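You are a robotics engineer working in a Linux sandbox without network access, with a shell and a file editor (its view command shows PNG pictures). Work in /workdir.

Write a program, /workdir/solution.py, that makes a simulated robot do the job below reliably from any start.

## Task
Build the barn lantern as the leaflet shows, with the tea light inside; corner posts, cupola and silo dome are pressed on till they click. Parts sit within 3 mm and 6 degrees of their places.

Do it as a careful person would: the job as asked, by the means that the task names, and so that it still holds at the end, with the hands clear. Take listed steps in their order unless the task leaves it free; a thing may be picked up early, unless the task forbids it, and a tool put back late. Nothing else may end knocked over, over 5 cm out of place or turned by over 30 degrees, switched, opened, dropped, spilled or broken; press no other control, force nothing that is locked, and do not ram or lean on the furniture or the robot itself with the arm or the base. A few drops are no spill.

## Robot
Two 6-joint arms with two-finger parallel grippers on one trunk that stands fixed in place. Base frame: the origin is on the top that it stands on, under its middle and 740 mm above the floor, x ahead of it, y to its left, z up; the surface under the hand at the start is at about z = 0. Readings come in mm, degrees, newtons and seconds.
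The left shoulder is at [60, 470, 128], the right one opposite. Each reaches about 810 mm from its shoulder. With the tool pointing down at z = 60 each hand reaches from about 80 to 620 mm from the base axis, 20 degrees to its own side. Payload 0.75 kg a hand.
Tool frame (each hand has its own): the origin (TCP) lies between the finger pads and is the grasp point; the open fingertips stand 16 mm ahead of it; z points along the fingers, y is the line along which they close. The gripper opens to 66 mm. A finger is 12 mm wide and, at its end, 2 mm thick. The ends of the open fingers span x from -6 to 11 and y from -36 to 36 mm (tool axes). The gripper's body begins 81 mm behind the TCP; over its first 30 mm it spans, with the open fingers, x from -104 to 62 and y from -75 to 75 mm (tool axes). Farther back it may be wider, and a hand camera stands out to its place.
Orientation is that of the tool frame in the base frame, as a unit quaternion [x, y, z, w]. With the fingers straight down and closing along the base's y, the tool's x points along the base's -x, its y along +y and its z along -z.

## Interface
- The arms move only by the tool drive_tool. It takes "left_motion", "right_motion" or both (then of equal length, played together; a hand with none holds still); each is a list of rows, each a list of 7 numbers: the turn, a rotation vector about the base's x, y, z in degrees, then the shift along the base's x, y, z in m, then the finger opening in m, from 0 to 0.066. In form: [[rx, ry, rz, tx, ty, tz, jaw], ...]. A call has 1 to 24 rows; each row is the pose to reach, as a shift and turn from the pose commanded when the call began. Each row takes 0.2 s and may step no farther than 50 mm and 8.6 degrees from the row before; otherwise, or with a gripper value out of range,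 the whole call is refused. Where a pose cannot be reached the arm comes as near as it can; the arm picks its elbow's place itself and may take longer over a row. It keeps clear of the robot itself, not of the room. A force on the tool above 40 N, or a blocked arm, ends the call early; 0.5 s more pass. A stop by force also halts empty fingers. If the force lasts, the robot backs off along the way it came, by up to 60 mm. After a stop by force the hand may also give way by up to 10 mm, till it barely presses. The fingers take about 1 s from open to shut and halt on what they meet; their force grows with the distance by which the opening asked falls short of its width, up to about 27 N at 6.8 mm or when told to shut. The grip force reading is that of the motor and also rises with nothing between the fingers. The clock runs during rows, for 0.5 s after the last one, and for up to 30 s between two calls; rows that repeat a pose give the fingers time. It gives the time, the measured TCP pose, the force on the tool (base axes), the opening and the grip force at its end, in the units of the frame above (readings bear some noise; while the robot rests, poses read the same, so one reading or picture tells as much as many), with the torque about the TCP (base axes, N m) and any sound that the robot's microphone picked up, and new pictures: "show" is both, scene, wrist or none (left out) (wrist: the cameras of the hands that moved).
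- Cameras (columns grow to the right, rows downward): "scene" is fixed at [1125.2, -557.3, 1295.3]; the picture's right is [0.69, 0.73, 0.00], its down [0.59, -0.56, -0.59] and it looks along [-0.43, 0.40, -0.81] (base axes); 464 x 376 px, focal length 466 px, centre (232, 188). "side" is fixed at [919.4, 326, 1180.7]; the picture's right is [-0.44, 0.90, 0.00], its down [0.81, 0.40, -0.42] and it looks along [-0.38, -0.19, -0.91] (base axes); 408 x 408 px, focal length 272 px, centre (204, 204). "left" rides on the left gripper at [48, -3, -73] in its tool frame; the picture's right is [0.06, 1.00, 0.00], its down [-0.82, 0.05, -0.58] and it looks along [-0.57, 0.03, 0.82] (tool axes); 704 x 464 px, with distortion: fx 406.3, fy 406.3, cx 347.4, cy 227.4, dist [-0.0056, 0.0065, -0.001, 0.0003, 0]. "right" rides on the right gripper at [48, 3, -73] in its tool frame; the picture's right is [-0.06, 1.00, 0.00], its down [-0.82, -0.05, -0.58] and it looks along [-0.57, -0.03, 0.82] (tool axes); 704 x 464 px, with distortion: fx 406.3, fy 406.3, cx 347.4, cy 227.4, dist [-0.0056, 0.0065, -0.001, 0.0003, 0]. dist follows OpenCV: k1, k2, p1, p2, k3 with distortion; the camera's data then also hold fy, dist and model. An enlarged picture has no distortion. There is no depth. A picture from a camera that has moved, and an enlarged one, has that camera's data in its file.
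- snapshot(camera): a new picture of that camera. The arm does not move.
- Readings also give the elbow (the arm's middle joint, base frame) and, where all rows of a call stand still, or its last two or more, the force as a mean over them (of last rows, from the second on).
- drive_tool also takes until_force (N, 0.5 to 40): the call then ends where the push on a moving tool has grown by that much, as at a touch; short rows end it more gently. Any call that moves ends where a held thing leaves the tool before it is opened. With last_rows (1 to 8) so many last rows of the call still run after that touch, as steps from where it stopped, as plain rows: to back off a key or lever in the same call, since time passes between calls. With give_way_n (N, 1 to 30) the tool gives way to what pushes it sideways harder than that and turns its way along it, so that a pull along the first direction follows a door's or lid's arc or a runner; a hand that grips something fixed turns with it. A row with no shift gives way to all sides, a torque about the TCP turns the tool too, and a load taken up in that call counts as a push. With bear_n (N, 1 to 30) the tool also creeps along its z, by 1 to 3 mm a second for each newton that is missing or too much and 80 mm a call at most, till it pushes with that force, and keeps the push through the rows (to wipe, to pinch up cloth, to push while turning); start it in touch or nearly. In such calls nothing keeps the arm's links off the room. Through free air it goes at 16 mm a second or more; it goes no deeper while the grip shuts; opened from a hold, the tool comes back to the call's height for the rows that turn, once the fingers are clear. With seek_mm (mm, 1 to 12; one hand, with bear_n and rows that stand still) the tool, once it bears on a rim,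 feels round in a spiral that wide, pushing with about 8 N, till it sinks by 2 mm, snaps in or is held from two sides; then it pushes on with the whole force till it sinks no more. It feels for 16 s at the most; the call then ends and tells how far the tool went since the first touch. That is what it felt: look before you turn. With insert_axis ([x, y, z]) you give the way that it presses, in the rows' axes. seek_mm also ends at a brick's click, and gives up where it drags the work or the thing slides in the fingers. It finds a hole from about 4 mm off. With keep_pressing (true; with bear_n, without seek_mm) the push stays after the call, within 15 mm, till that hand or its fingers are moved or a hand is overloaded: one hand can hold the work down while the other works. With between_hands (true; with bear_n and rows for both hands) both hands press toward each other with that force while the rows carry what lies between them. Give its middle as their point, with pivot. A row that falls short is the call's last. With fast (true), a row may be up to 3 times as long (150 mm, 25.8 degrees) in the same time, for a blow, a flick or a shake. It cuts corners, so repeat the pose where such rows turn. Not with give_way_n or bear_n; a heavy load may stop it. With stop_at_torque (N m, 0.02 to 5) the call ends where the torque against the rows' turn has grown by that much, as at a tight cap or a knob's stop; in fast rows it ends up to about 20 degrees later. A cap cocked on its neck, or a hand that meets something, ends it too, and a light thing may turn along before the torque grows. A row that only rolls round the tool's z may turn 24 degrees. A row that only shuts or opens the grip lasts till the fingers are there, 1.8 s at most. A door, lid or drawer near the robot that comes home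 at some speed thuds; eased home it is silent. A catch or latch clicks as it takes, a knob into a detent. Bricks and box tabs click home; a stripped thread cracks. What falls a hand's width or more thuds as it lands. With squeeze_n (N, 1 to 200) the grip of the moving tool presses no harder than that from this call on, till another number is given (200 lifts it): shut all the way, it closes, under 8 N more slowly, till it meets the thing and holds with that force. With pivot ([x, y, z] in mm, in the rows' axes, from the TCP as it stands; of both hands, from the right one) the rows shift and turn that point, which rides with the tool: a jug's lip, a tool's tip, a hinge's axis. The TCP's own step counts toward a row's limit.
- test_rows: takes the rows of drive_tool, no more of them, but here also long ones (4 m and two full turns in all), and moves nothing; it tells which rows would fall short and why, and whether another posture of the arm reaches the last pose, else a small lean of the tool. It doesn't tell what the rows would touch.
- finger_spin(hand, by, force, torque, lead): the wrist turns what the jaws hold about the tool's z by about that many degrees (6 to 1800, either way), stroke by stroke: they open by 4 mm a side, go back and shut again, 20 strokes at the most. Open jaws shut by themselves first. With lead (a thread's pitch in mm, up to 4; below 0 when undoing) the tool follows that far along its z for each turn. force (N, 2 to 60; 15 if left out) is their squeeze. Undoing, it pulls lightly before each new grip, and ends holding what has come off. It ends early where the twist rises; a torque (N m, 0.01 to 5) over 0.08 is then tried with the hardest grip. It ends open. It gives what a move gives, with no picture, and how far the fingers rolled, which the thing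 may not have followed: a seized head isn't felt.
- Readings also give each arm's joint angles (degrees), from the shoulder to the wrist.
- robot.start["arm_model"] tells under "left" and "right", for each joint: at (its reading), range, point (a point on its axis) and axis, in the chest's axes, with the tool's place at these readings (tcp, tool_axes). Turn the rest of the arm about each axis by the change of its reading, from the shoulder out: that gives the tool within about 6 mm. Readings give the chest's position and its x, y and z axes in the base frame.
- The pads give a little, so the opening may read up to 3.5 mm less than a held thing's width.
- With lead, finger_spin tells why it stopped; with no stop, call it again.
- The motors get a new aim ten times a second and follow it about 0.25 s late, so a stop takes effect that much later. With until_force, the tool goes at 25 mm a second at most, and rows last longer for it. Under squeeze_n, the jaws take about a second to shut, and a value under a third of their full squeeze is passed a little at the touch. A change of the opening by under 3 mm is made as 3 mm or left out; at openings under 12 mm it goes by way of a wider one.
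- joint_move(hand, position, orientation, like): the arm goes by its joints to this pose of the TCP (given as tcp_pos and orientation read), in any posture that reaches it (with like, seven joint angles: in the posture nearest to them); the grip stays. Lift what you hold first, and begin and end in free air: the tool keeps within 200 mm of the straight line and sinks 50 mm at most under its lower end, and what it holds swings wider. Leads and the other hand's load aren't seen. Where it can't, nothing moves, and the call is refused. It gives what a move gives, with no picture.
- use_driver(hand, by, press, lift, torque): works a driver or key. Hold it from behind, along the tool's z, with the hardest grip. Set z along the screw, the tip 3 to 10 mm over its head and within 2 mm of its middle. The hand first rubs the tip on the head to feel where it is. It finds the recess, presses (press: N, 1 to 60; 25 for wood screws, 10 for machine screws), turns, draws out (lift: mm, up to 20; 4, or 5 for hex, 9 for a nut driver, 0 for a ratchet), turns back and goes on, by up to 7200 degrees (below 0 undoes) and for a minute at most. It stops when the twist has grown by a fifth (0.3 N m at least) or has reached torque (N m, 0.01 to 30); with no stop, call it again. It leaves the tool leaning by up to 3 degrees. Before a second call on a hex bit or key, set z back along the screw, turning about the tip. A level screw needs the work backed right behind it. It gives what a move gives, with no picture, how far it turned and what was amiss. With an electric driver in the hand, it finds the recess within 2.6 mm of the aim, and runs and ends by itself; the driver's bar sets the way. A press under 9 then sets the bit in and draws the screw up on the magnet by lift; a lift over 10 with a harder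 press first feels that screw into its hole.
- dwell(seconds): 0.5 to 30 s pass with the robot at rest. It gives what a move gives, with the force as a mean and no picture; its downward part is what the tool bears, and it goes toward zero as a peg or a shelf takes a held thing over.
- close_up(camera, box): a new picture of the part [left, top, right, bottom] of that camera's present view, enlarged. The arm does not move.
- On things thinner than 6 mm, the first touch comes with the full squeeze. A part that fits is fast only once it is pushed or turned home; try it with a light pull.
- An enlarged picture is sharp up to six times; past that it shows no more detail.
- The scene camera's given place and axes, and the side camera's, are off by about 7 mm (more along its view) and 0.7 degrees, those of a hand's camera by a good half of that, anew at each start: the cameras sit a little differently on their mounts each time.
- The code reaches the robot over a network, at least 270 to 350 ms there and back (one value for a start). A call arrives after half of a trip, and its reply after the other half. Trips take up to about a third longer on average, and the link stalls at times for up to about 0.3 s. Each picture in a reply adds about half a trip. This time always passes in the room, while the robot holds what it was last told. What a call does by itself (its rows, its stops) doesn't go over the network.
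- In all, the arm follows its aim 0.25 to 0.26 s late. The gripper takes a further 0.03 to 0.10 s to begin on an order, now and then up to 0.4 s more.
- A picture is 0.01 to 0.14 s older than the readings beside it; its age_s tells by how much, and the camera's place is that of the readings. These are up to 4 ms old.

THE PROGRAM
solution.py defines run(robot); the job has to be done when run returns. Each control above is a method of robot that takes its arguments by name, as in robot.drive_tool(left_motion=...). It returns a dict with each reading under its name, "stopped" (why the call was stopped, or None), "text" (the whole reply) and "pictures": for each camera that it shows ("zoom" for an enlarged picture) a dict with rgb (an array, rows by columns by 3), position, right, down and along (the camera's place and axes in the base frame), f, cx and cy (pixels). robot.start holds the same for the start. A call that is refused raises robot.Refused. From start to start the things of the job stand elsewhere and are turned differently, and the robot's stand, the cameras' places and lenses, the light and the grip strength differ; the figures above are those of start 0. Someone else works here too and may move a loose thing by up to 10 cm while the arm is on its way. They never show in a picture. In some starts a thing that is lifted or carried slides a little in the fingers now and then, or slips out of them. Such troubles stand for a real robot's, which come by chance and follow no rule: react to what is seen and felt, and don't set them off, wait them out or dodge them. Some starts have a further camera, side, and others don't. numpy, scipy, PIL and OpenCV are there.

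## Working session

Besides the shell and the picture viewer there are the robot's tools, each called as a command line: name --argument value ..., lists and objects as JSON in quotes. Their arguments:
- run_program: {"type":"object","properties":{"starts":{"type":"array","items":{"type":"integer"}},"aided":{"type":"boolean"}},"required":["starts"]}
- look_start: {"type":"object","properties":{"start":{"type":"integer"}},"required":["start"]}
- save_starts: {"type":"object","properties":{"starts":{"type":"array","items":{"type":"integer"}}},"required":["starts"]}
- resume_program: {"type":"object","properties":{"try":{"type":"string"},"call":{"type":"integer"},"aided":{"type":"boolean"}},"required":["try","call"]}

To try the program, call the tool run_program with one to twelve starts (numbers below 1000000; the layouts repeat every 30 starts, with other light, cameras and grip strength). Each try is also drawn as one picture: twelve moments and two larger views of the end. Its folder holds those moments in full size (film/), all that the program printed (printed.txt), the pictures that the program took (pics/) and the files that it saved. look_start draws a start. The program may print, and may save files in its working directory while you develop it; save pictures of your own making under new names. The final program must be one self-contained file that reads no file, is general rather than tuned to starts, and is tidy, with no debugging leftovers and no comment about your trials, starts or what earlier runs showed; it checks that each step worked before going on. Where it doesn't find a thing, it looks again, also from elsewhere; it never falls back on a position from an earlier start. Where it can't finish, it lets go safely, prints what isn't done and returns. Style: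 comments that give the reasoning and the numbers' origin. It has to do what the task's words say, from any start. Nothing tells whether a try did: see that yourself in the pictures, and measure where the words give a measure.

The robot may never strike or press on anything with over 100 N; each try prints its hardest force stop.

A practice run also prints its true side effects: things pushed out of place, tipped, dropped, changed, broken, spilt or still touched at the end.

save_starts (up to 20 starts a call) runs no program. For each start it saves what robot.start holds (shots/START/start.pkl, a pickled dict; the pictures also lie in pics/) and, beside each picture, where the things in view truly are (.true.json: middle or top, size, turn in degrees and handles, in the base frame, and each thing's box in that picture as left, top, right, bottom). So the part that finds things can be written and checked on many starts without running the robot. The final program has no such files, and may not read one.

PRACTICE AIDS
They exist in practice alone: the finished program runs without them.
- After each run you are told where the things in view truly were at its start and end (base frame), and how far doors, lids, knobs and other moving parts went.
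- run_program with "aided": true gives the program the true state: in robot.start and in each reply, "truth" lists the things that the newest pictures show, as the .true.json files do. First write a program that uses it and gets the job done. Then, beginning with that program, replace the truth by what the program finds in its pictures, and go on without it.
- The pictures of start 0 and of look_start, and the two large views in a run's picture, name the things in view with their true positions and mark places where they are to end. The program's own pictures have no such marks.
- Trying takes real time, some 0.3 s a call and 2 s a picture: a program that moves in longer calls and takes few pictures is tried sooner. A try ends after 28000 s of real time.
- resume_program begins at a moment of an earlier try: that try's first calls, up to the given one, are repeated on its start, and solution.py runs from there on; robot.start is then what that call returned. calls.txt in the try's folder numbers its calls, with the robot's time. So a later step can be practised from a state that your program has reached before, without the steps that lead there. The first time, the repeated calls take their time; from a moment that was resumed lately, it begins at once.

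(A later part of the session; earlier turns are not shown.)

```bash
cd /workdir && cat src/01_geom.py src/02_shape.py src/03_parts.py
```

```text
import collections
import contextlib
import itertools

import cv2
import numpy as np
from scipy.optimize import least_squares, linear_sum_assignment
from scipy.sparse import csr_matrix
from scipy.sparse.csgraph import connected_components, dijkstra
from scipy.spatial import ConvexHull, cKDTree
from scipy.spatial.transform import Rotation

# ----------------------------------------------------------------------------
# Poses: 4 x 4 matrices; millimetres and degrees throughout
# ----------------------------------------------------------------------------

UP = np.array([0.0, 0.0, 1.0])


def unit(v):
    v = np.asarray(v, float)
    return v / np.maximum(np.linalg.norm(v, axis=-1, keepdims=True), 1e-12)


def pose(p=(0, 0, 0), R=np.eye(3)):
    T = np.eye(4)
    T[:3, :3], T[:3, 3] = R, p
    return T


def shift(x, y, z):
    return pose((x, y, z))


def turn(axis, degrees):
    """A turn about "x", "y" or "z"."""
    c, s = np.cos(np.radians(degrees)), np.sin(np.radians(degrees))
    i, j = {"x": (1, 2), "y": (2, 0), "z": (0, 1)}[axis]
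    T = np.eye(4)
    T[i, i], T[i, j], T[j, i], T[j, j] = c, -s, s, c
    return T


def flat(x, y, z, yaw):
    return shift(x, y, z) @ turn("z", yaw)


def inv(T):
    return pose(-T[:3, :3].T @ T[:3, 3], T[:3, :3].T)


def apply(T, points):
    return np.asarray(points, float) @ T[:3, :3].T + T[:3, 3]


def twist(v):
    """The pose of a shift v[:3] and a rotation vector v[3:]."""
    return pose(v[:3], cv2.Rodrigues(np.radians(np.asarray(v[3:], float)))[0])


def untwist(T):
    return np.r_[T[:3, 3], Rotation.from_matrix(T[:3, :3]).as_rotvec(degrees=True)]


def angle_between(a, b):
    return np.degrees(np.arccos(np.clip(unit(a) @ unit(b), -1, 1)))


def yaw_of(T):
    return np.degrees(np.arctan2(T[1, 0], T[0, 0]))


def wrap(degrees):
    return (degrees + 180) % 360 - 180


# ----------------------------------------------------------------------------
# Shapes: the lines that a camera sees, and convex pieces that hide or collide
# ----------------------------------------------------------------------------

def circle(r, x=0.0, y=0.0, n=40):
    a = np.arange(n) * 2 * np.pi / n
    return np.c_[x + r * np.cos(a), y + r * np.sin(a)]


def oblong(w, h, x=0.0, y=0.0):
    return np.array([(-1, -1), (1, -1), (1, 1), (-1, 1)]) * (w / 2, h / 2) + (x, y)


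def span(x0, x1, y0, y1):
    return oblong(x1 - x0, y1 - y0, (x0 + x1) / 2, (y0 + y1) / 2)


def mirrored(half):
    """A closed outline from its right half, given from the bottom up."""
    return np.array(list(half) + [(-x, z) for x, z in half[::-1] if x > 0], float)


def lattice(*axes):
    return np.stack(np.meshgrid(*axes, indexing="ij"), -1).reshape(-1, len(axes)).astype(float)


def steps(reach, step):
    return step * np.arange(-round(reach / step), round(reach / step) + 1)


class Shape:
    CREASE = np.cos(np.radians(20))  # a flatter bend shows only as an outline

    def __init__(self):
        self.lines = np.zeros((0, 13))  # two ends, two face normals, 1 for a crease or paint
        self.pieces = []                # the corners of each convex piece

    def draw(self, a, b, n1, n2, crease=None):
        a, b, n1, n2 = np.broadcast_arrays(*np.atleast_2d(a, b, n1, n2))
        crease = (n1 * n2).sum(1) < self.CREASE if crease is None else np.full(len(a), crease)
        self.lines = np.vstack([self.lines, np.c_[a, b, n1, n2, crease]])

    def paint(self, outline, T):
        """A figure in the xy plane of T that is seen from its +z side."""
        P = apply(T, np.c_[outline, np.zeros(len(outline))])
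        self.draw(P, np.roll(P, -1, 0), T[:3, 2], T[:3, 2], True)

    def loft(self, *levels, T=np.eye(4), drawn=True, solid=True, crease=None):
        """The convex piece through outlines given as (outline, height)."""
        points = apply(T, np.vstack([np.c_[o, np.full(len(o), z)] for o, z in levels]))
        if solid:
            self.pieces.append(points)
        if drawn:
            hull = ConvexHull(points)
            normals = hull.equations[:, :3]
            bent = (normals[:, None] * normals[hull.neighbors]).sum(2) < 0.99999
            i, k = np.nonzero(bent & (hull.neighbors > np.arange(len(normals))[:, None]))
            self.draw(points[hull.simplices[i, k - 1]], points[hull.simplices[i, k - 2]],
                      normals[i], normals[hull.neighbors[i, k]], crease)

    def prism(self, outline, low, high, **options):
        self.loft((outline, low), (outline, high), **options)

    def lathe(self, *profile, crease=None):
        """A convex turned piece about z; the profile lists (radius, height)."""
        self.loft(*[(circle(r), z) for r, z in profile], solid=False, crease=crease)
        self.loft(*[(circle(r, n=16), z) for r, z in profile], drawn=False)

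    def ring(self, r, z):
        P = np.c_[circle(r), np.full(40, z)]
        self.draw(P, np.roll(P, -1, 0), unit(P * (1, 1, 0)), unit(P * (1, 1, 0)), True)

    def board(self, outline, pieces=None, figures=(), half=2.0):
        """A board in the xz plane: its anticlockwise outline, and figures on both faces."""
        P = np.insert(np.asarray(outline, float), 1, 0.0, axis=1)
        Q, y = np.roll(P, -1, 0), np.array([0, 1.0, 0])
        normals = unit(np.cross(Q - P, -y))
        self.draw(P - half * y, P + half * y, np.roll(normals, 1, 0), normals)
        for side in (-y, y):
            self.draw(P + half * side, Q + half * side, normals, side)
        for piece in pieces or [outline]:
            self.prism(piece, -half, half, T=turn("x", 90), drawn=False)
        for figure, yaw in itertools.product(figures, (0, 180)):
            self.paint(figure, turn("z", yaw) @ turn("x", 90) @ shift(0, 0, half))

    def add(self, other, T):
        L, R = other.lines, T[:3, :3].T
        moved = np.c_[apply(T, L[:, :3]), apply(T, L[:, 3:6]), L[:, 6:9] @ R, L[:, 9:12] @ R, L[:, 12]]
        self.lines = np.vstack([self.lines, moved])
        self.pieces += [apply(T, piece) for piece in other.pieces]

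    def finish(self, spacing=5.0):
        """Works out the pieces' planes, and a cloud of points on them that lie so far apart."""
        hulls = [ConvexHull(piece) for piece in self.pieces]
        planes = [np.unique(hull.equations.round(4), axis=0) for hull in hulls]
        for i, (faces, piece) in enumerate(zip(planes, self.pieces)):
            if np.ptp(piece, axis=0).min() > 80:  # planes along a big piece's edges keep distances true there
                normals = unit([a[:3] + b[:3] for a, b in itertools.combinations(faces, 2) if a[:3] @ b[:3] > -0.9])
                planes[i] = np.vstack([faces, np.c_[normals, -(piece @ normals.T).max(0)]])
        self.planes, self.first = np.vstack(planes), np.cumsum([0] + [len(p) for p in planes[:-1]])
        self.corners = np.vstack(self.pieces)
        self.low, self.high = self.corners.min(0), self.corners.max(0)
        self.middle = (self.low + self.high) / 2
        self.radius = np.linalg.norm(self.corners - self.middle, axis=1).max()
        cloud = [self.corners]
        for triangle in np.vstack([hull.points[hull.simplices] for hull in hulls]):
            shares = lattice(*[np.linspace(0, 1, int(np.ptp(triangle, axis=0).max() / spacing) + 2)] * 2)
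            cloud.append(triangle[0] + shares[shares.sum(1) < 1.001] @ (triangle[1:] - triangle[0]))
        cloud = np.vstack(cloud)
        self.cloud = cloud[np.unique(np.round(cloud / spacing) @ (1, 1e3, 1e6), return_index=True)[1]]
        return self

    def distance(self, points):
        """How far points lie outside (never too much; below 0 inside)."""
        d = np.maximum(self.low - points, points - self.high).max(1)
        near = d < 20 + self.radius / 5
        if near.any():
            beyond = points[near] @ self.planes[:, :3].T + self.planes[:, 3]
            d[near] = np.maximum(d[near], np.maximum.reduceat(beyond, self.first, axis=1).min(1))
        return d

    def hides(self, points, eye, grow):
        """Which points have the shape, grown by so much, between them and the eye."""
        hidden = np.zeros(len(points), bool)
        ray = eye - points
        t = np.clip(((self.middle - points) * ray).sum(1) / (ray * ray).sum(1), 0, 1)
        near = np.linalg.norm(points + t[:, None] * ray - self.middle, axis=1) < self.radius + 2 * abs(grow)
        if near.any():
            out = points[near] @ self.planes[:, :3].T + (self.planes[:, 3] - grow)
            rate = ray[near] @ self.planes[:, :3].T
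            cross = -out / np.where(np.abs(rate) < 1e-9, 1e-9, rate)
            enter = np.maximum.reduceat(np.where(rate < -1e-9, cross, 0), self.first, axis=1)
            leave = np.minimum.reduceat(np.where(rate >= -1e-9, cross, 1), self.first, axis=1)
            housing = 1 - 25 / np.linalg.norm(ray[near], axis=1, keepdims=True)  # a camera's own hides nothing
            hidden[near] = (np.maximum(enter, 0) < np.minimum(leave, housing)).any(1)
        return hidden


def resting(shape, R):
    """The pose, turned by R, in which a shape lies on the plane z = 0 with its middle over the origin."""
    return shift(*-apply(R, shape.middle)[:2], -apply(R, shape.corners)[:, 2].min()) @ R


# ----------------------------------------------------------------------------
# The kit and the robot as shapes. All sizes were measured in enlarged pictures.
# A part's origin is the middle of its foot.
# ----------------------------------------------------------------------------

YARD = 14.3                # height of the base's top
FELT = 8.0                 # height of a tray's top
BARN = -28.0               # the barn's middle on the base, along x
HOLES = oblong(84, 92, BARN)
SILO_AT, FENCE_AT = (62, 22), (62, -48)


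def base_shape():
    s = Shape()
    corners = np.roll(oblong(184, 124), 2, 0)
    outline = np.vstack([circle(6, x, y, 12)[np.arange(3 * i, 3 * i + 4) % 12] for i, (x, y) in enumerate(corners)])
    s.prism(outline, 0, YARD, drawn=False)
    for figure in [outline, circle(19.7, BARN), circle(21.7, *SILO_AT), oblong(57, 4.8, *FENCE_AT),
                   *[oblong(10.6, 10.6, *hole) for hole in HOLES]]:
        s.paint(figure, shift(0, 0, YARD))
    return s.finish(10)


def tea_light_shape():
    s = Shape()
    s.lathe((18, 0), (19, 1.4), (19, 16.3), (17.8, 17.5), crease=False)
    s.lathe((2.2, 17.5), (4.4, 23), (3, 30), (0.4, 37), crease=False)
    s.ring(18.7, 16.7)
    return s.finish()


def post_shape():
    s = Shape()
    s.loft((oblong(7.6, 7.6), 0), (oblong(10, 10), 2), (oblong(10, 10), 8.5))
    s.loft((oblong(8.6, 8.6), 8.5), (oblong(8.6, 8.6), 69.5), (oblong(5.6, 5.6), 72.5))
    rib, tip = span(2.4, 7, 2.4, 7), span(3.9, 7, 3.9, 7)
    for yaw in (0, 90, 180, 270):
        s.loft((rib, 8.5), (rib, 69.5), (tip, 72.5), T=turn("z", yaw))
    return s.finish()


def side_wall_shape():
    s = Shape()
    s.board(mirrored([(39.8, 0), (41.3, 3), (41.3, 64)]), figures=[oblong(22, 24, x, 38) for x in (-18, 18)])
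    return s.finish()


def gable_shape(door):
    s = Shape()
    wall, gable = [(35.8, 0), (37.3, 3), (37.3, 64.5)], [(48.8, 64.5), (48.8, 66.3), (34, 90), (0, 104)]
    s.board(mirrored(wall + gable), [mirrored(wall), mirrored(gable)], [circle(11, 0, 76), door])
    return s.finish()


def roof_shape():
    s = Shape()
    edge = np.array([(0, 45.3), (34, 31.3), (54.3, 0), (56.7, 1.6), (36, 33.7), (0, 48.5)])
    slabs = [edge[i] * (side, 1) for i in ([0, 1, 4, 5], [1, 2, 3, 4]) for side in (-1, 1)]
    s.board(mirrored(edge), slabs, half=59)
    for side, y, i in itertools.product((-1, 1), (-56, 56), (3, 4)):  # where the white trim ends
        (x0, z0), (x1, z1) = edge[i], edge[i + 1]
        normal = unit((side * (z1 - z0), 0, x0 - x1))
        s.draw((side * x0, y, z0), (side * x1, y, z1), normal, normal, True)
    s.prism(oblong(24, 24), 43.6, 60.5)
    s.lathe((4, 60.5), (4, 67.5), (3, 69))
    return s.finish(7)


def cupola_shape():
    s = Shape()
    s.lathe((11, 0), (11, 15))
    s.lathe((14, 15), (14, 16.5), (2, 25))
    s.lathe((1.5, 25), (1.5, 35.2), (0.3, 37.2), crease=False)
    for z in (4, 5, 7, 8, 10, 11):
        s.ring(11.15, z)
    return s.finish(4)


def vane_shape():
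    s = Shape()
    a = np.radians(np.linspace(-166, 166, 25))
    body = np.c_[5.4 + 17 * np.cos(a), 21.5 + 8.5 * np.sin(a)]
    tail = np.array([body[-1], (-22.3, 29.3), (-19.6, 21.5), (-22.3, 13.7), body[0]])
    s.board(np.vstack([body, tail[1:4]]), [body, tail], [circle(1.6, 15.6, 23.5, 12)])
    s.lathe((5, 0), (5, 13))
    return s.finish(4)


def silo_shape():
    s = Shape()
    s.lathe((20, 0), (21, 1.5), (21, 92.2))
    s.lathe((10, 92.2), (10, 97.7), (8.5, 99.2))
    for z, edge in itertools.product((21, 37, 53, 69, 85), (-0.7, 0.7)):
        s.ring(21.2, z + edge)
    return s.finish(6)


def dome_shape():
    s = Shape()
    s.lathe((22.2, 0), *[(22.2 * np.cos(a), 9 + 14 * np.sin(a)) for a in np.radians(np.arange(0, 89, 11))],
            crease=False)
    return s.finish()


def fence_shape():
    s = Shape()
    pickets = [(x + dx, z) for x in (24.5, 14.7, 4.9)
               for dx, z in ((3.5, 31), (3.5, 35), (0, 39), (-3.5, 35), (-3.5, 31))]
    foot = [(26.8, 0), (28, 2)]
    s.board(mirrored(foot + pickets[1:]), [mirrored(foot + [(28, 35), (24.5, 39)])],
            [oblong(2.8, 7.3, x, 23.5) for x in steps(19.6, 9.8)])
    return s.finish()


def tray_layout(side):
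    """What stands in the holders of the left (1) or the right (-1) tray, and where."""
    things = [("side wall", 35, -67), ("rear wall" if side > 0 else "door wall", -5, 60),
              ("post", 105, 38), ("post", 105, 93)] + [("fence", -40, -72)] * (side > 0)
    return [(name, flat(x, side * y, FELT, 90)) for name, x, y in things]


def tray_shape(side):
    s = Shape()
    s.prism(oblong(290, 260), 0, FELT, drawn=False)
    s.paint(oblong(284, 254), shift(0, 0, FELT))
    for name, T in tray_layout(side):
        if name == "post":
            s.prism(oblong(26, 26), 0, 9, T=T)
        else:
            for y in (-6, 6):
                s.prism(oblong(42 if name in ("side wall", "fence") else 64, 7, 0, y), 0, 11.5, T=T)
    if side > 0:
        s.prism(oblong(3, 3, -105, -25), FELT, FELT + 12, drawn=False)  # a pin meant for the vane
    return s.finish(20)


def leaflet_shape():
    """An A3 sheet that leans back from the origin; a row of steps and the dark plan view are drawn."""
    s = Shape()
    s.loft((span(-190, 2, -210, 210), 0), (span(-160, -150, -210, 210), 265), drawn=False)
    for figure in span(-210, 210, 0, 299), span(-200, 200, 93, 180), span(70, 168, 10, 78):
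        s.paint(figure, shift(0, 0, 4) @ turn("y", 60) @ turn("z", 90))
    return s.finish(20)


def finger_shape(side):
    """A finger whose tip lies against the plane y = 0. Only the wedge at its end is drawn."""
    s = Shape()
    tip, neck, bulge, root = [(span(*box) * (1, side), z) for box, z in (
        ((-1.3, 8.7, -0.1, 1.45), 16), ((-13.6, 15.3, 3.3, 16.7), -18),
        ((-24, 31, 5, 26), -46), ((-18, 24, 6, 27), -72))]
    s.loft(tip, neck, crease=False)
    s.lines = s.lines[s.lines[:, [2, 5]].max(1) > 0]
    s.loft(neck, bulge, root, drawn=False)
    return s.finish(6)


def blocks(*boxes, spacing=16):
    s = Shape()
    for *outline, low, high in boxes:
        s.prism(span(*outline), low, high, drawn=False)
    return s.finish(spacing)


FINGERS = {side: finger_shape(side) for side in (-1, 1)}
# The rail in two steps, the motor, the wrist, the camera, and a bracket opposite.
PALM = blocks((-20, 23, -77, 77, -90, -68), (-34, 32, -77, 77, -101, -87), (-41, 16, -32, 32, -135, -100),
              (-38, 38, -38, 38, -225, -135), (30, 63, -24, 24, -93, -70), (-111, -40, -26, 26, -140, -95))
FOREARM = blocks((-25, 75, -45, 45, -45, 45), (75, 160, -22, 22, -22, 22), (160, 316, -30, 30, -28, 28))
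UPPER_ARM = blocks((60, 306, -25, 25, -5, 72))
PAD = np.array([3.7, 0.0, 13.0])  # the fingers flare, so they pinch here, just behind their ends


Grasp = collections.namedtuple("Grasp", "tool width opening")  # the tool's pose in the part's frame


class Kind:
    """One sort of part: its shape, how it is pinched, how it may lie and how it goes into its seat.

    ways: in so many turns about its upright it fits alike. entry: how deep it goes in.
    pinches: (x, y, z, turn of the closing line from y, width, cost); deep ones are liked, as parts may slide.
    falls: the turns from upright in which it can come to rest. hue: a strong colour at its middle.
    clicks: for a part that is pressed on, the height at which the fingertips press it and their gap.
    """
    ROUND = 24

    def __init__(self, shape, ways, entry, pinches, falls, stands=True, clicks=None, hue=None):
        self.shape, self.ways, self.entry = shape, ways, entry
        self.stands, self.clicks, self.hue = stands, clicks, hue
        self.rests = [np.eye(4)] + [turn(axis, degrees) for axis, degrees in falls]
        self.spins = np.array([turn("z", 360 * i / ways) for i in range(ways)])
        # One row for each way of holding it; the poses in a row differ by turns that leave the part alike.
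        rows = [(flat(x, y, z, yaw + flip) @ turn("y", 180 - slant) @ pose(-PAD), width, cost, slant)
                for x, y, z, yaw, width, cost in pinches for flip in (0, 180)[:1 + ways % 2] for slant in steps(115, 5)]
        tools, self.widths, self.costs, self.slants = map(np.array, zip(*rows))
        self.tools = self.spins @ tools[:, None]

    def grasp(self, row, way):
        return Grasp(self.tools[row, way], self.widths[row], min(1.1 * self.widths[row] + 14, 66))


BOARD = dict(falls=[("x", 90)], stands=False)
GABLE = [(0, 0, 91, 0, 4, 0), (-20, 0, 81, 0, 4, 0.3), (20, 0, 81, 0, 4, 0.3)]
KIT = {
    # The base is pinched by the rims between its recesses and its edge.
    "base": Kind(base_shape(), 1, 0, [(62, 55.9, 12.5, 0, 24.3, 0), (90.9, 22, 12.5, 90, 14.3, 0),
                                      (BARN, 43.9, 12.5, 0, 48.3, 0), (BARN, -43.9, 12.5, 0, 48.3, 0)], []),
    "tea light": Kind(tea_light_shape(), Kind.ROUND, 8,
                      [(0, 0, 13.5, 0, 38, 0), (0, 0, 15.5, 0, 38, 0.4), (0, 0, 24.5, 0, 8.8, 1.5)],
                      [("y", 90), ("y", 133)], hue=38),
    "post": Kind(post_shape(), 4, 8.5, [(0, 0, 56, 0, 14, 0), (0, 0, 62, 0, 14, 0.5)], [("y", 89)],
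                 stands=False, clicks=(72.5, 0)),
    "side wall": Kind(side_wall_shape(), 2, 64,
                      [(0, 0, 50, 0, 4, 0)] + [(x, 0, 57, 0, 4, 0.5 + abs(x) / 30) for x in (0, -15, 15)], **BOARD),
    "rear wall": Kind(gable_shape(span(-19, 19, 10, 48)), 2, 64, GABLE, **BOARD),
    "door wall": Kind(gable_shape(span(-19.5, 19.5, 0, 45.5)), 2, 64, GABLE, **BOARD),
    "roof": Kind(roof_shape(), 2, 12, [(0, 0, 51, 90, 24, 0), (0, 0, 54, 90, 24, 0.6), (0, 0, 54.5, 0, 24, 0.7)],
                 [("x", 90), ("y", 123), ("y", 135)]),
    "cupola": Kind(cupola_shape(), Kind.ROUND, 8.5, [(0, 0, 13.5, 0, 28, 0)], [("y", 78), ("y", 124)],
                   clicks=(21.5, 14)),
    "vane": Kind(vane_shape(), 1, 12.5, [(0, 0, 23, 0, 4, 0), (0, 0, 21.5, 90, 44.5, 1.5)], [("x", 98), ("x", -98)],
                 hue=207),
    "silo": Kind(silo_shape(), Kind.ROUND, 8, [(0, 0, 76, 0, 42, 0), (0, 0, 62, 0, 42, 0.3)], [("y", 90)]),
    "dome": Kind(dome_shape(), Kind.ROUND, 7, [(0, 0, 7, 0, 44.4, 0), (0, 0, 8.5, 0, 44.4, 0.3)], [("y", 180)],
                 clicks=(22.3, 14)),
    "fence": Kind(fence_shape(), 2, 8,
                  [(0, 0, 24, 0, 4, 0)] + [(x, 0, 31, 0, 4, 0.5 + abs(x) / 30) for x in (0, -12, 12)], **BOARD),
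}

# The leaflet's steps in their order: for each part, what it sits on and where in that thing's frame.
LEAFLET = [
    [("tea light", "base", shift(BARN, 0, YARD - 8))],
    [("post", "base", shift(*hole, YARD - 8.5)) for hole in HOLES],
    [("side wall", "base", flat(BARN + x, 0, YARD, 90)) for x in (-42, 42)],
    [("rear wall", "base", shift(BARN, 46, YARD)), ("door wall", "base", shift(BARN, -46, YARD))],
    [("roof", "base", shift(BARN, 0, 73))],
    [("cupola", "roof", shift(0, 0, 60.5))],
    [("vane", "cupola", flat(0, 0, 24.8, 180))],
    [("silo", "base", shift(*SILO_AT, YARD - 8))],
    [("dome", "silo", shift(0, 0, 92.2))],
    [("fence", "base", shift(*FENCE_AT, YARD - 8))],
]
```

```bash
cd /workdir && cat src/05_kin.py src/06_arm.py src/07_hand.py src/08_bench.py
```

```text
# ----------------------------------------------------------------------------
# The arm's kinematics
# ----------------------------------------------------------------------------

class Linkage:
    """Shoulder turn, shoulder, elbow, forearm roll, wrist bend and wrist roll of one arm.

    The angles are those of a right arm; the left arm reads its three rolls the other way.
    """
    REAL = [0, 1, 3, 4, 5, 6]  # the third of the seven joints read is a dummy

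    def __init__(self, model, chest):
        points = np.array(model["point"]) + chest
        self.shoulder = points[1]
        self.upper = np.linalg.norm(points[3] - points[1])
        self.fore = np.linalg.norm(points[5] - points[3])
        self.hand = np.linalg.norm(np.array(model["tcp"]) + chest - points[5])
        s = np.sign(model["axis"][0][2])
        self.signs = np.array([s, 1, 1, s, 1, s])
        self.limits = np.array(model["range"], float)[self.REAL]
        self.crook = np.degrees(np.arctan2(60, 300))  # the elbow sits 60 mm off the 300 mm upper arm

    def from_reading(self, seven):
        return np.array(seven, float)[self.REAL] * self.signs

    def to_reading(self, q):
        return np.insert(q * self.signs, 2, 0.0).tolist()

    def links(self, q):
        """Frames of the shoulder, the elbow, the wrist and the tool."""
        shoulder = pose(self.shoulder) @ turn("z", q[0]) @ turn("y", q[1] + self.crook - 90)
        elbow = shoulder @ shift(self.upper, 0, 0) @ turn("y", q[2] - self.crook) @ turn("x", q[3])
        wrist = elbow @ shift(self.fore, 0, 0) @ turn("y", q[4])
        return shoulder, elbow, wrist, wrist @ turn("x", q[5]) @ shift(self.hand, 0, 0) @ turn("y", 90)

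    def tool(self, q):
        return self.links(q)[3]

    def torques(self, q, force=(0, 0, 0), at=(0, 0, 0)):
        """Joint torques in N m from the arm's weight, and from a force at a point of the tool."""
        shoulder, elbow, wrist, tool = self.links(q)
        axes = np.array([UP, shoulder[:3, 1], shoulder[:3, 1], elbow[:3, 0], wrist[:3, 1], wrist[:3, 0]])
        pivots = np.repeat([shoulder[:3, 3], elbow[:3, 3], wrist[:3, 3]], 2, axis=0)
        loads = [(elbow[:3, 3], -6 * UP, 2), (wrist[:3, 3], -3 * UP, 3), (apply(wrist, (70, 0, 0)), -5.4 * UP, 6),
                 (apply(tool, at), force, 6)]
        return sum((np.arange(6) < n) * (np.cross(p - pivots, f) * axes).sum(1) for p, f, n in loads) / 1000

    def solve(self, T):
        """Joint angles for tool poses (elbow up, wrist bent downward), and their room in degrees.

        The room is the least distance from a joint's limit, a stretched elbow or a straight wrist.
        """
        w = T[..., :3, 3] - self.hand * T[..., :3, 2] - self.shoulder
        azimuth, r = np.arctan2(w[..., 1], w[..., 0]), np.hypot(w[..., 0], w[..., 1])
        d = np.hypot(r, w[..., 2])
        cosine = (d * d - self.upper ** 2 - self.fore ** 2) / (2 * self.upper * self.fore)
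        bend = np.arccos(np.clip(cosine, -1, 1))
        lean = np.arctan2(r, w[..., 2]) - np.arctan2(self.fore * np.sin(bend), self.upper + self.fore * np.cos(bend))
        ca, sa, cp, sp = np.cos(azimuth), np.sin(azimuth), np.sin(lean + bend), -np.cos(lean + bend)
        forearm = np.stack([ca * cp, sa * cp, -sp, -sa, ca, 0 * ca, ca * sp, sa * sp, cp], -1)
        M = forearm.reshape(T[..., :3, :3].shape) @ T[..., :3, :3]  # the tool's axes, seen from the forearm
        q = np.degrees(np.stack([azimuth, lean, bend, np.arctan2(M[..., 1, 2], -M[..., 2, 2]),
                                 np.arccos(np.clip(M[..., 0, 2], -1, 1)), np.arctan2(M[..., 0, 1], -M[..., 0, 0])], -1))
        q = q + (0, -self.crook, self.crook, 0, 0, 0)
        room = np.minimum(q - self.limits[:, 0], self.limits[:, 1] - q).min(-1)
        room = np.minimum(room, np.minimum(np.degrees(bend), q[..., 4]) - 15)
        return q, np.where(cosine > 1, -15 - 100 * (cosine - 1), room)


class Arm:
    """Moves one arm to true poses, although its joints are soft, stick and are read with offsets."""
    GIVE = np.array([0.8, 0.216, 0.252, 1.1, 0.7, 2.0])   # degrees by which a joint yields to 1 N m
    STICK = np.array([0.3, 0.18, 0.1, 0.08, 0.05, 0.3])   # degrees by which it trails when unloaded
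    RUB = 0.45                                            # its friction grows by this share of the load

    def __init__(self, robot, name):
        self.robot, self.name = robot, name
        self.link = Linkage(robot.start["arm_model"][name], np.array(robot.start["chest position"]))
        self.offsets, self.root = np.zeros(6), np.eye(4)  # the joints' reading errors, and how its foot is off
        self.learnt = np.zeros((3, 6))  # the lag beyond the model, for each way a joint can go
        self.read(robot.start)
        self.jaw = min(self.gap, 66.0)
        self.aim = self.link.tool(self.q - self.lag(self.q, np.zeros(6, int)))
        self.aim_known = False

    def read(self, reply):
        get = lambda key: reply[self.name + "_" + key]
        self.reading = pose(get("tcp_pos"), Rotation.from_quat(get("orientation")).as_matrix())
        self.q = self.link.solve(self.reading)[0]
        self.gap, self.force = get("finger_gap"), np.array(get("contact_force"))
        self.stop = reply.get("stopped")

    def place(self, q):
        return self.root @ self.link.tool(q + self.offsets)

    @property
    def tool(self):
        return self.place(self.q)

    def solve(self, T):
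        q, room = self.link.solve(inv(self.root) @ T)
        return q - self.offsets, room

    def lag(self, q, way, force=(0, 0, 0), at=(0, 0, 0)):
        """How far the joints rest off their aim after going that way (1, -1, or 0 to stay put)."""
        sag = self.GIVE * self.link.torques(q, force, at)
        return sag - way * (self.STICK + self.RUB * np.abs(sag)) + self.learnt[way, np.arange(6)]

    def play(self, aims, **options):
        """Sends joint aims as rows, with more rows in between where a step is too long."""
        poses, before = [], self.link.solve(self.aim)[0]
        for q in aims:
            step = untwist(inv(self.link.tool(before)) @ self.link.tool(q))
            n = int(max(np.linalg.norm(step[:3]) / 40, np.linalg.norm(step[3:]) / 7.5)) + 1
            poses += [self.link.tool(x) for x in np.linspace(before, q, n + 1)[1:]]
            before = q
        for i in range(0, len(poses), 24):
            rows = [[*untwist(T @ inv(self.aim))[3:], *(T - self.aim)[:3, 3] / 1000, self.jaw / 1000]
                    for T in poses[i:i + 24]]
            self.read(self.robot.drive_tool(**{self.name + "_motion": np.array(rows).tolist()}, **options))
            self.aim = poses[i:i + 24][-1]
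            if self.stop:
                self.aim, self.aim_known = self.link.tool(self.q - self.lag(self.q, np.zeros(6, int))), False
                return False
        return True

    def find_aim(self):
        """Rows count from the last aim, which isn't told; a joint move sets it outright."""
        self.read(self.robot.joint_move(hand=self.name, position=self.aim[:3, 3].tolist(),
                                        orientation=Rotation.from_matrix(self.aim[:3, :3]).as_quat().tolist(),
                                        like=self.link.to_reading(self.q)))
        self.aim_known = True

    def follow(self, path, push=0.0, still=0.03, **options):
        """Leads the joints along a path, each aimed ahead by as much as it will trail.

        With push, they are aimed further by as much as they yield when the fingertips press down so hard.
        """
        aims, before = [], self.q
        for q in path:
            way = (np.sign(q - before) * (np.abs(q - before) > still)).astype(int)
            aims.append(q - self.lag(q, way, push * UP, PAD))
            before = np.where(way != 0, q, before)
        self.way = way
        return self.play(aims, **options)

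    def straight(self, T, step=8.0, **options):
        start = self.tool
        v = untwist(inv(start) @ T)
        n = int(max(np.linalg.norm(v[:3]) / step, np.linalg.norm(v[3:]) / 5)) + 1
        return self.follow([self.solve(start @ twist(v * (i + 1) / n))[0] for i in range(n)], **options)

    def settle(self, T, at=PAD, within=0.8):
        """Corrects until a point of the tool is about that near its place, and tells whether it is.

        Every move scatters by more than half a millimetre, so each try is content with a little less.
        """
        goal = self.solve(T)[0]
        for patience in np.linspace(1, 3, 9):
            self.learnt[self.way, np.arange(6)] += np.clip(0.3 * (self.q - goal), -0.15, 0.15) * (self.way != 0)
            if np.linalg.norm((apply(self.tool, at) - apply(T, at)) * (1, 1, 0.6)) < within * patience:
                return True
            self.follow([goal])
        return False

    def fingers(self, jaw, **options):
        self.jaw = float(np.clip(jaw, 0, 66))
        self.play([self.link.solve(self.aim)[0]], **options)


# ----------------------------------------------------------------------------
# Hands: an arm with its body and camera, which finds its way among the things
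# ----------------------------------------------------------------------------

class Setback(Exception):
    """Something didn't go as planned; a fresh look and another try may help."""


def separation(these, those, enough=30.0):
    """The least distance between two sets of bodies, less what they are grown by."""
    least, those = enough, [(b, inv(b.world)) for b in those]
    for a in these:
        A = a.world
        for b, back in those:
            T, spare = back @ A, a.grow + b.grow
            reach = (np.abs(T[:3, :3]) @ (a.shape.high - a.shape.low) + b.shape.high - b.shape.low) / 2
            if (np.abs(apply(T, a.shape.middle) - b.shape.middle) - reach).max() - spare < least:
                least = min(least, b.shape.distance(apply(T, a.shape.cloud)).min() - spare,
                            a.shape.distance(apply(inv(T), b.shape.cloud)).min() - spare)
    return least


def gripper(tool, gap):
    """The two fingers and the palm on a tool frame."""
    return [Frame(shift(0, side * gap / 2, 0), tool, FINGERS[side], 0.5) for side in (-1, 1)] + [
        Frame(np.eye(4), tool, PALM, 3)]


class Camera:
    def __init__(self, robot, name, frame):
        self.robot, self.name = robot, name
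        self.lens = View(robot.start["pictures"][name], frame)

    def take(self, point=None, half=0.0):
        """A new picture: all of it, or enlarged to show half mm on every side of a point."""
        share = 1 if point is None else max(2 * half * self.lens.scale(point) / self.lens.size[1], 1 / 6)
        if share > 0.8:
            return self.robot.snapshot(camera=self.name)["pictures"][self.name]
        size = np.round(self.lens.size * share)
        corner = np.clip(np.round(self.lens.project([point])[0] - size / 2), 0, self.lens.size - size)
        box = [int(edge) for edge in (*corner, *(corner + size))]
        return self.robot.close_up(camera=self.name, box=box)["pictures"]["zoom"]


class Hand(Arm):
    PACE = np.array([3.5, 3.5, 4.5, 7, 7, 7])  # degrees a row; about 180 mm a second at the tool
    MARGIN = 25.0                              # at that pace it strays from its way by up to 15 mm

    def __init__(self, robot, name, bench):
        self.frame, self.bench, self.load = Frame(np.eye(4)), bench, None
        super().__init__(robot, name)
        self.told_mount = inv(self.reading) @ camera_pose(robot.start["pictures"][name])
        self.mount = Frame(self.told_mount, self.frame)
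        self.camera = Camera(robot, name, self.mount)
        # Above its own side of the table, where it hides nothing and is in nobody's way.
        self.rest = self.solve(shift(330, 1.1 * self.link.shoulder[1], 280) @ turn("y", 180))[0]

    def read(self, reply):
        super().read(reply)
        self.frame.local = self.tool
        self.bench.clicked |= any(word in str(reply.get("heard")) for word in ("snap", "click"))

    def play(self, aims, **options):
        """As the arm's, but a stop or a lost load is a setback."""
        stop = None if super().play(aims, **options) else self.stop
        if stop and self.load:
            super().play([self.link.solve(self.aim)[0]] * 6)  # time for empty fingers to shut
        if self.load and self.gap < 1.5:
            part = self.drop_load()
            fall = apply(part.world, part.shape.cloud)[:, 2].min() - self.bench.ground(part.middle[None])[0]
            part.local, part.doubted = shift(0, 0, -max(fall, 0)) @ part.local, True
            raise Setback(f"the {part.name} has slipped out of the {self.name} hand")
        if stop:
            raise Setback(f"the {self.name} arm has stopped: {stop}")

    def sink(self, home, at, pushes, until=-2.5):
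        """Leads a point of the tool straight down toward its place at the pose home, or to a height above that.

        Whenever it doesn't get on, the next of the pushes is used. It ends at a click. Returns the height left.
        """
        height = lambda: (apply(self.tool, at) - apply(home, at))[2]
        for push in pushes:
            while (before := height()) > until and not self.bench.clicked:
                step = 2 if before < until + 14 else 6
                self.straight(shift(0, 0, before - step) @ home, 3, push=push)
                if before - height() < 0.7:
                    break
        return height()

    def drop_load(self):
        part, self.load = self.load, None
        part.put(part.world)
        return part

    def bodies(self, q=None, gap=None):
        """The arm's pieces, and what it carries, as they stand now or would at q."""
        q = self.q if q is None else q
        shoulder, elbow, _, tool = (self.root @ T for T in self.link.links(q + self.offsets))
        load = [Frame(tool @ self.load.local, None, self.load.shape)] if self.load else []
        return [*gripper(Frame(tool), self.gap if gap is None else gap),
                Frame(elbow, None, FOREARM, 4), Frame(shoulder, None, UPPER_ARM, 4), *load]

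    def clearance(self, q, gap=None, ignore=(), enough=30.0):
        things = [body for body in self.bench.obstacles() if body not in ignore]
        if self.other not in ignore:
            things += [Frame(body.world, None, body.shape, body.grow + 10) for body in self.other.bodies()]
        return separation(self.bodies(q, gap), things, enough)

    def strain(self, T):
        """How awkward these tool poses are for the arm: 0 is easy, infinite is out of reach."""
        q, room = self.solve(T)
        cost = (np.clip(10 - room, 0, None) / 8) ** 2 + (q[..., 3] / 85) ** 4
        cramped = (q[..., 2] > 150) | (q[..., 1] < -55)  # the hand would come near its own arm
        return np.where((room < 1) | (np.abs(q[..., 3]) > 110) | cramped, np.inf, cost)

    def way_out(self, q, gap):
        """Short straight steps from a tight spot to where the hand is free. The list begins with q."""
        T, first = self.place(q), self.clearance(q, gap)
        back, inward = -T[:3, 2], unit((self.link.shoulder - T[:3, 3]) * (1, 1, 0))
        ways = [(min(first, self.MARGIN), [q])]
        for direction in (UP, back, UP + back, 2 * UP + inward, UP + 2 * inward) if first < self.MARGIN else ():
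            path, room = [q], first
            while len(path) < 12 and room < self.MARGIN:
                P = pose(12 * len(path) * unit(direction)) @ T
                path = path + [self.solve(P)[0]]
                room, before = self.clearance(path[-1], gap), room
                if self.strain(P) == np.inf or room < min(first, before, 12) - 1.5:
                    break
                ways.append((min(room, self.MARGIN), path))
        return max(ways, key=lambda way: way[0] - len(way[1]) / 2)[1]

    def route(self, goal):
        """Joint angles along a free way to goal: out of a tight spot, over raised points if need be, and in."""
        def raised(q, up, back):
            T = self.place(q)
            inward = unit((self.link.shoulder - T[:3, 3]) * (1, 1, 0))
            return np.r_[self.solve(pose(up * UP + back * inward) @ T)[0][:3], q[3:]]

        gap = max(self.gap, self.jaw)
        if self.clearance(goal, gap) < -3:
            return None
        way_out, way_in = self.way_out(self.q, gap), self.way_out(goal, gap)[::-1]
        ends = way_out[-1], way_in[0]
        first, last = (self.clearance(q, gap) for q in ends)
        lifts = [None, (50, 0), (30, 80), (100, 40), (90, 150), (170, 110), (170, 220)]
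        ways = [[ends[0], *[raised(q, *lift) for q, lift in zip(ends, pair) if lift], ends[1]]
                for pair in itertools.product(lifts, lifts)]
        rows = lambda way: np.r_[0, np.cumsum(np.abs(np.diff(way, axis=0) / self.PACE).max(1))]
        for margin, way in itertools.product((self.MARGIN, 12), sorted(ways, key=lambda way: rows(way)[-1])):
            marks = rows(way) * self.MARGIN / margin  # a narrow way is taken more slowly
            n = int(marks[-1]) + 3
            pace = np.minimum(np.minimum(np.arange(n), np.arange(n)[::-1]) + 1, 3)  # eased at both ends
            at = np.cumsum(pace) / pace.sum() * marks[-1]
            path = np.array([np.interp(at, marks, joint) for joint in np.transpose(way)]).T
            # Near its ends a way need only be as free as they are.
            need = np.minimum(margin, np.minimum(first + 3 * at, last + 3 * (marks[-1] - at))) - 2
            if path[:, 2].min() > min(25, self.q[2] - 1) and all(
                    self.clearance(q, gap, enough=least) >= least for q, least in zip(path, need)):
                return [*way_out[1:], *path, *way_in[1:]]
        return None

    def travel(self, goal):
        path = self.route(goal)
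        if path is None and (aside := self.other.route(self.other.rest)):
            self.other.follow(aside)
            path = self.route(goal)
        if path is None:
            raise Setback(f"the {self.name} hand finds no free way")
        self.learnt *= 0.5  # it holds only in part for another posture
        self.follow(path)

    def park(self):
        if np.abs(self.q - self.rest).max() > 5:
            self.travel(self.rest)
        if not self.aim_known:
            self.find_aim()

    def look(self, point=None, halves=(0.0,)):
        """Views from this hand. Their camera hangs on a frame of its own, the tool as it stood then."""
        pictures = [self.camera.take(point, half) for half in halves]
        self.q = self.link.solve(camera_pose(pictures[-1]) @ inv(self.told_mount))[0]
        self.frame.local = self.tool
        camera = Frame(self.mount.local, Frame(self.tool))
        return [View(picture, camera, self.bench.screens()) for picture in pictures]

    def viewpoints(self, point, distances, elevations):
        """Postures that show a point between the open fingers: joint angles, their cost and the camera's place."""
        holds = np.array([turn("z", 90 + roll) @ shift(0, 0, -d) @ turn("x", nod) @ inv(self.mount.local)
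                          for roll in steps(75, 25) for d in distances for nod in (-14, 0, 14)])
        sights = np.array([pose(point) @ turn("z", a) @ turn("y", 90 + e)
                           for a in range(0, 360, 15) for e in elevations])
        T = (sights[:, None] @ holds).reshape(-1, 4, 4)
        cost = self.strain(T) + np.resize([0, 0.2, 0.7], len(T))
        T = T[cost < 2]
        return self.solve(T)[0], cost[cost < 2], (T @ self.mount.local)[:, :3, 3]


# ----------------------------------------------------------------------------
# The bench: where everything is believed to be
# ----------------------------------------------------------------------------

class Thing(Frame):
    def __init__(self, name, shape=None, grow=-0.15):
        self.name, self.kind = name, KIT.get(name)
        self.known = False    # it has been found
        self.doubted = False  # it is to be looked for before the work goes on
        super().__init__(np.eye(4), None, shape or self.kind.shape, grow)


class Seat(Frame):
    """Where a part belongs. Once filled it follows its part, and so do the seats on top of it."""

    def __init__(self, name, parent, local, entry=None):
        self.name, self.kind, self.part, self.entry = name, KIT[name], None, entry or KIT[name].entry
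        self.home, self.clicked, self.presses = local, False, 0
        super().__init__(local, parent, self.kind.shape)

    @property
    def done(self):
        """Whether no more is to be done for it; what three full presses leave silent is reported at the end."""
        return bool(self.part) and (self.clicked or not self.kind.clicks or self.presses >= 3)

    def alike(self, T):
        """Of the poses in which the part looks as it does at T, the one nearest to this seat's."""
        if self.kind.ways == Kind.ROUND:
            return T @ turn("z", yaw_of(inv(T) @ self.world))
        return max(T @ self.kind.spins, key=lambda S: (S * self.world)[:3, :3].sum())

    def holds(self, part):
        """Whether the part sits in its place. The job allows 3 mm and 6 degrees; some is kept for measuring errors."""
        error = inv(self.parent.world @ self.home) @ self.alike(part.world)
        off = apply(error, self.shape.middle) - self.shape.middle
        return np.linalg.norm(off) < 2.6 and abs(yaw_of(error)) < 4 and np.linalg.norm(untwist(error)[3:]) < 5.5

    def fill(self, part):
        self.put(self.parent.world @ self.home if self.clicked else self.alike(part.world), self.parent)
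        self.part, part.parent, part.local = part, self, np.eye(4)

    def clear(self):
        self.part.put(self.part.world)
        self.part, self.local = None, self.home


class Bench:
    def __init__(self, robot):
        self.table = Frame(np.eye(4), None, blocks((-500, 1500, -1500, 1500, -100, 0), spacing=3000), 0)
        self.base, self.leaflet = Thing("base"), Thing("leaflet", leaflet_shape(), 8)
        self.trays = {side: Thing("tray", tray_shape(side)) for side in (-1, 1)}
        self.parts = [Thing(name) for step in LEAFLET for name, _, _ in step]
        self.steps, frames = [], {"base": self.base}
        for step in LEAFLET:
            self.steps.append([Seat(name, frames[under], local) for name, under, local in step])
            frames[step[0][0]] = self.steps[-1][0]
        self.seats = [seat for step in self.steps for seat in step]
        self.expected = []    # seats that a plan is to count as filled already
        self.clicked = False  # a click has been heard since this was cleared
        self.hands = [Hand(robot, name, self) for name in ("right", "left")]
        for hand, other in (self.hands, self.hands[::-1]):
            hand.other = other

    @contextlib.contextmanager
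    def keeping_high(self):
        """While it isn't known where things stand, the hands stay above the tallest part."""
        self.table.local = shift(0, 0, 100)
        try:
            yield
        finally:
            self.table.local = np.eye(4)

    def park(self):
        for hand in sorted(self.hands, key=lambda hand: np.abs(hand.q - hand.rest).max()):
            hand.park()

    def free_hand(self, point):
        """The hand on that side of the table, unless it holds something."""
        hand = self.hands[int(point[1] > 0)]
        return hand.other if hand.load else hand

    def things(self):
        return [t for t in (self.base, self.leaflet, *self.trays.values(), *self.parts) if t.known]

    def obstacles(self):
        return [self.table, *self.expected] + [t for t in self.things() if all(t is not hand.load for hand in self.hands)]

    def screens(self):
        return [body for hand in self.hands for body in hand.bodies()[:5]]

    def lantern(self):
        return [self.base] + [seat.part for seat in self.seats if seat.part]

    def next_seats(self):
        """What is left of the leaflet's first unfinished step."""
        return next(filter(None, ([seat for seat in step if not seat.done] for step in self.steps)), [])

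    def loose(self, name=None):
        return [p for p in self.parts if p not in self.lantern() and name in (None, p.name)]

    def flats(self):
        return [self.table, self.base, *self.trays.values()]

    def ground(self, places):
        """The height of the table, tray or base under these places."""
        heights = np.zeros(len(places))
        for thing, top in [(self.base, YARD)] + [(tray, FELT) for tray in self.trays.values()]:
            if thing.known:
                probes = np.c_[places[:, :2], np.full(len(places), 4.0)]
                heights[thing.shape.distance(apply(inv(thing.world), probes)) < 0] = top
        return heights
```

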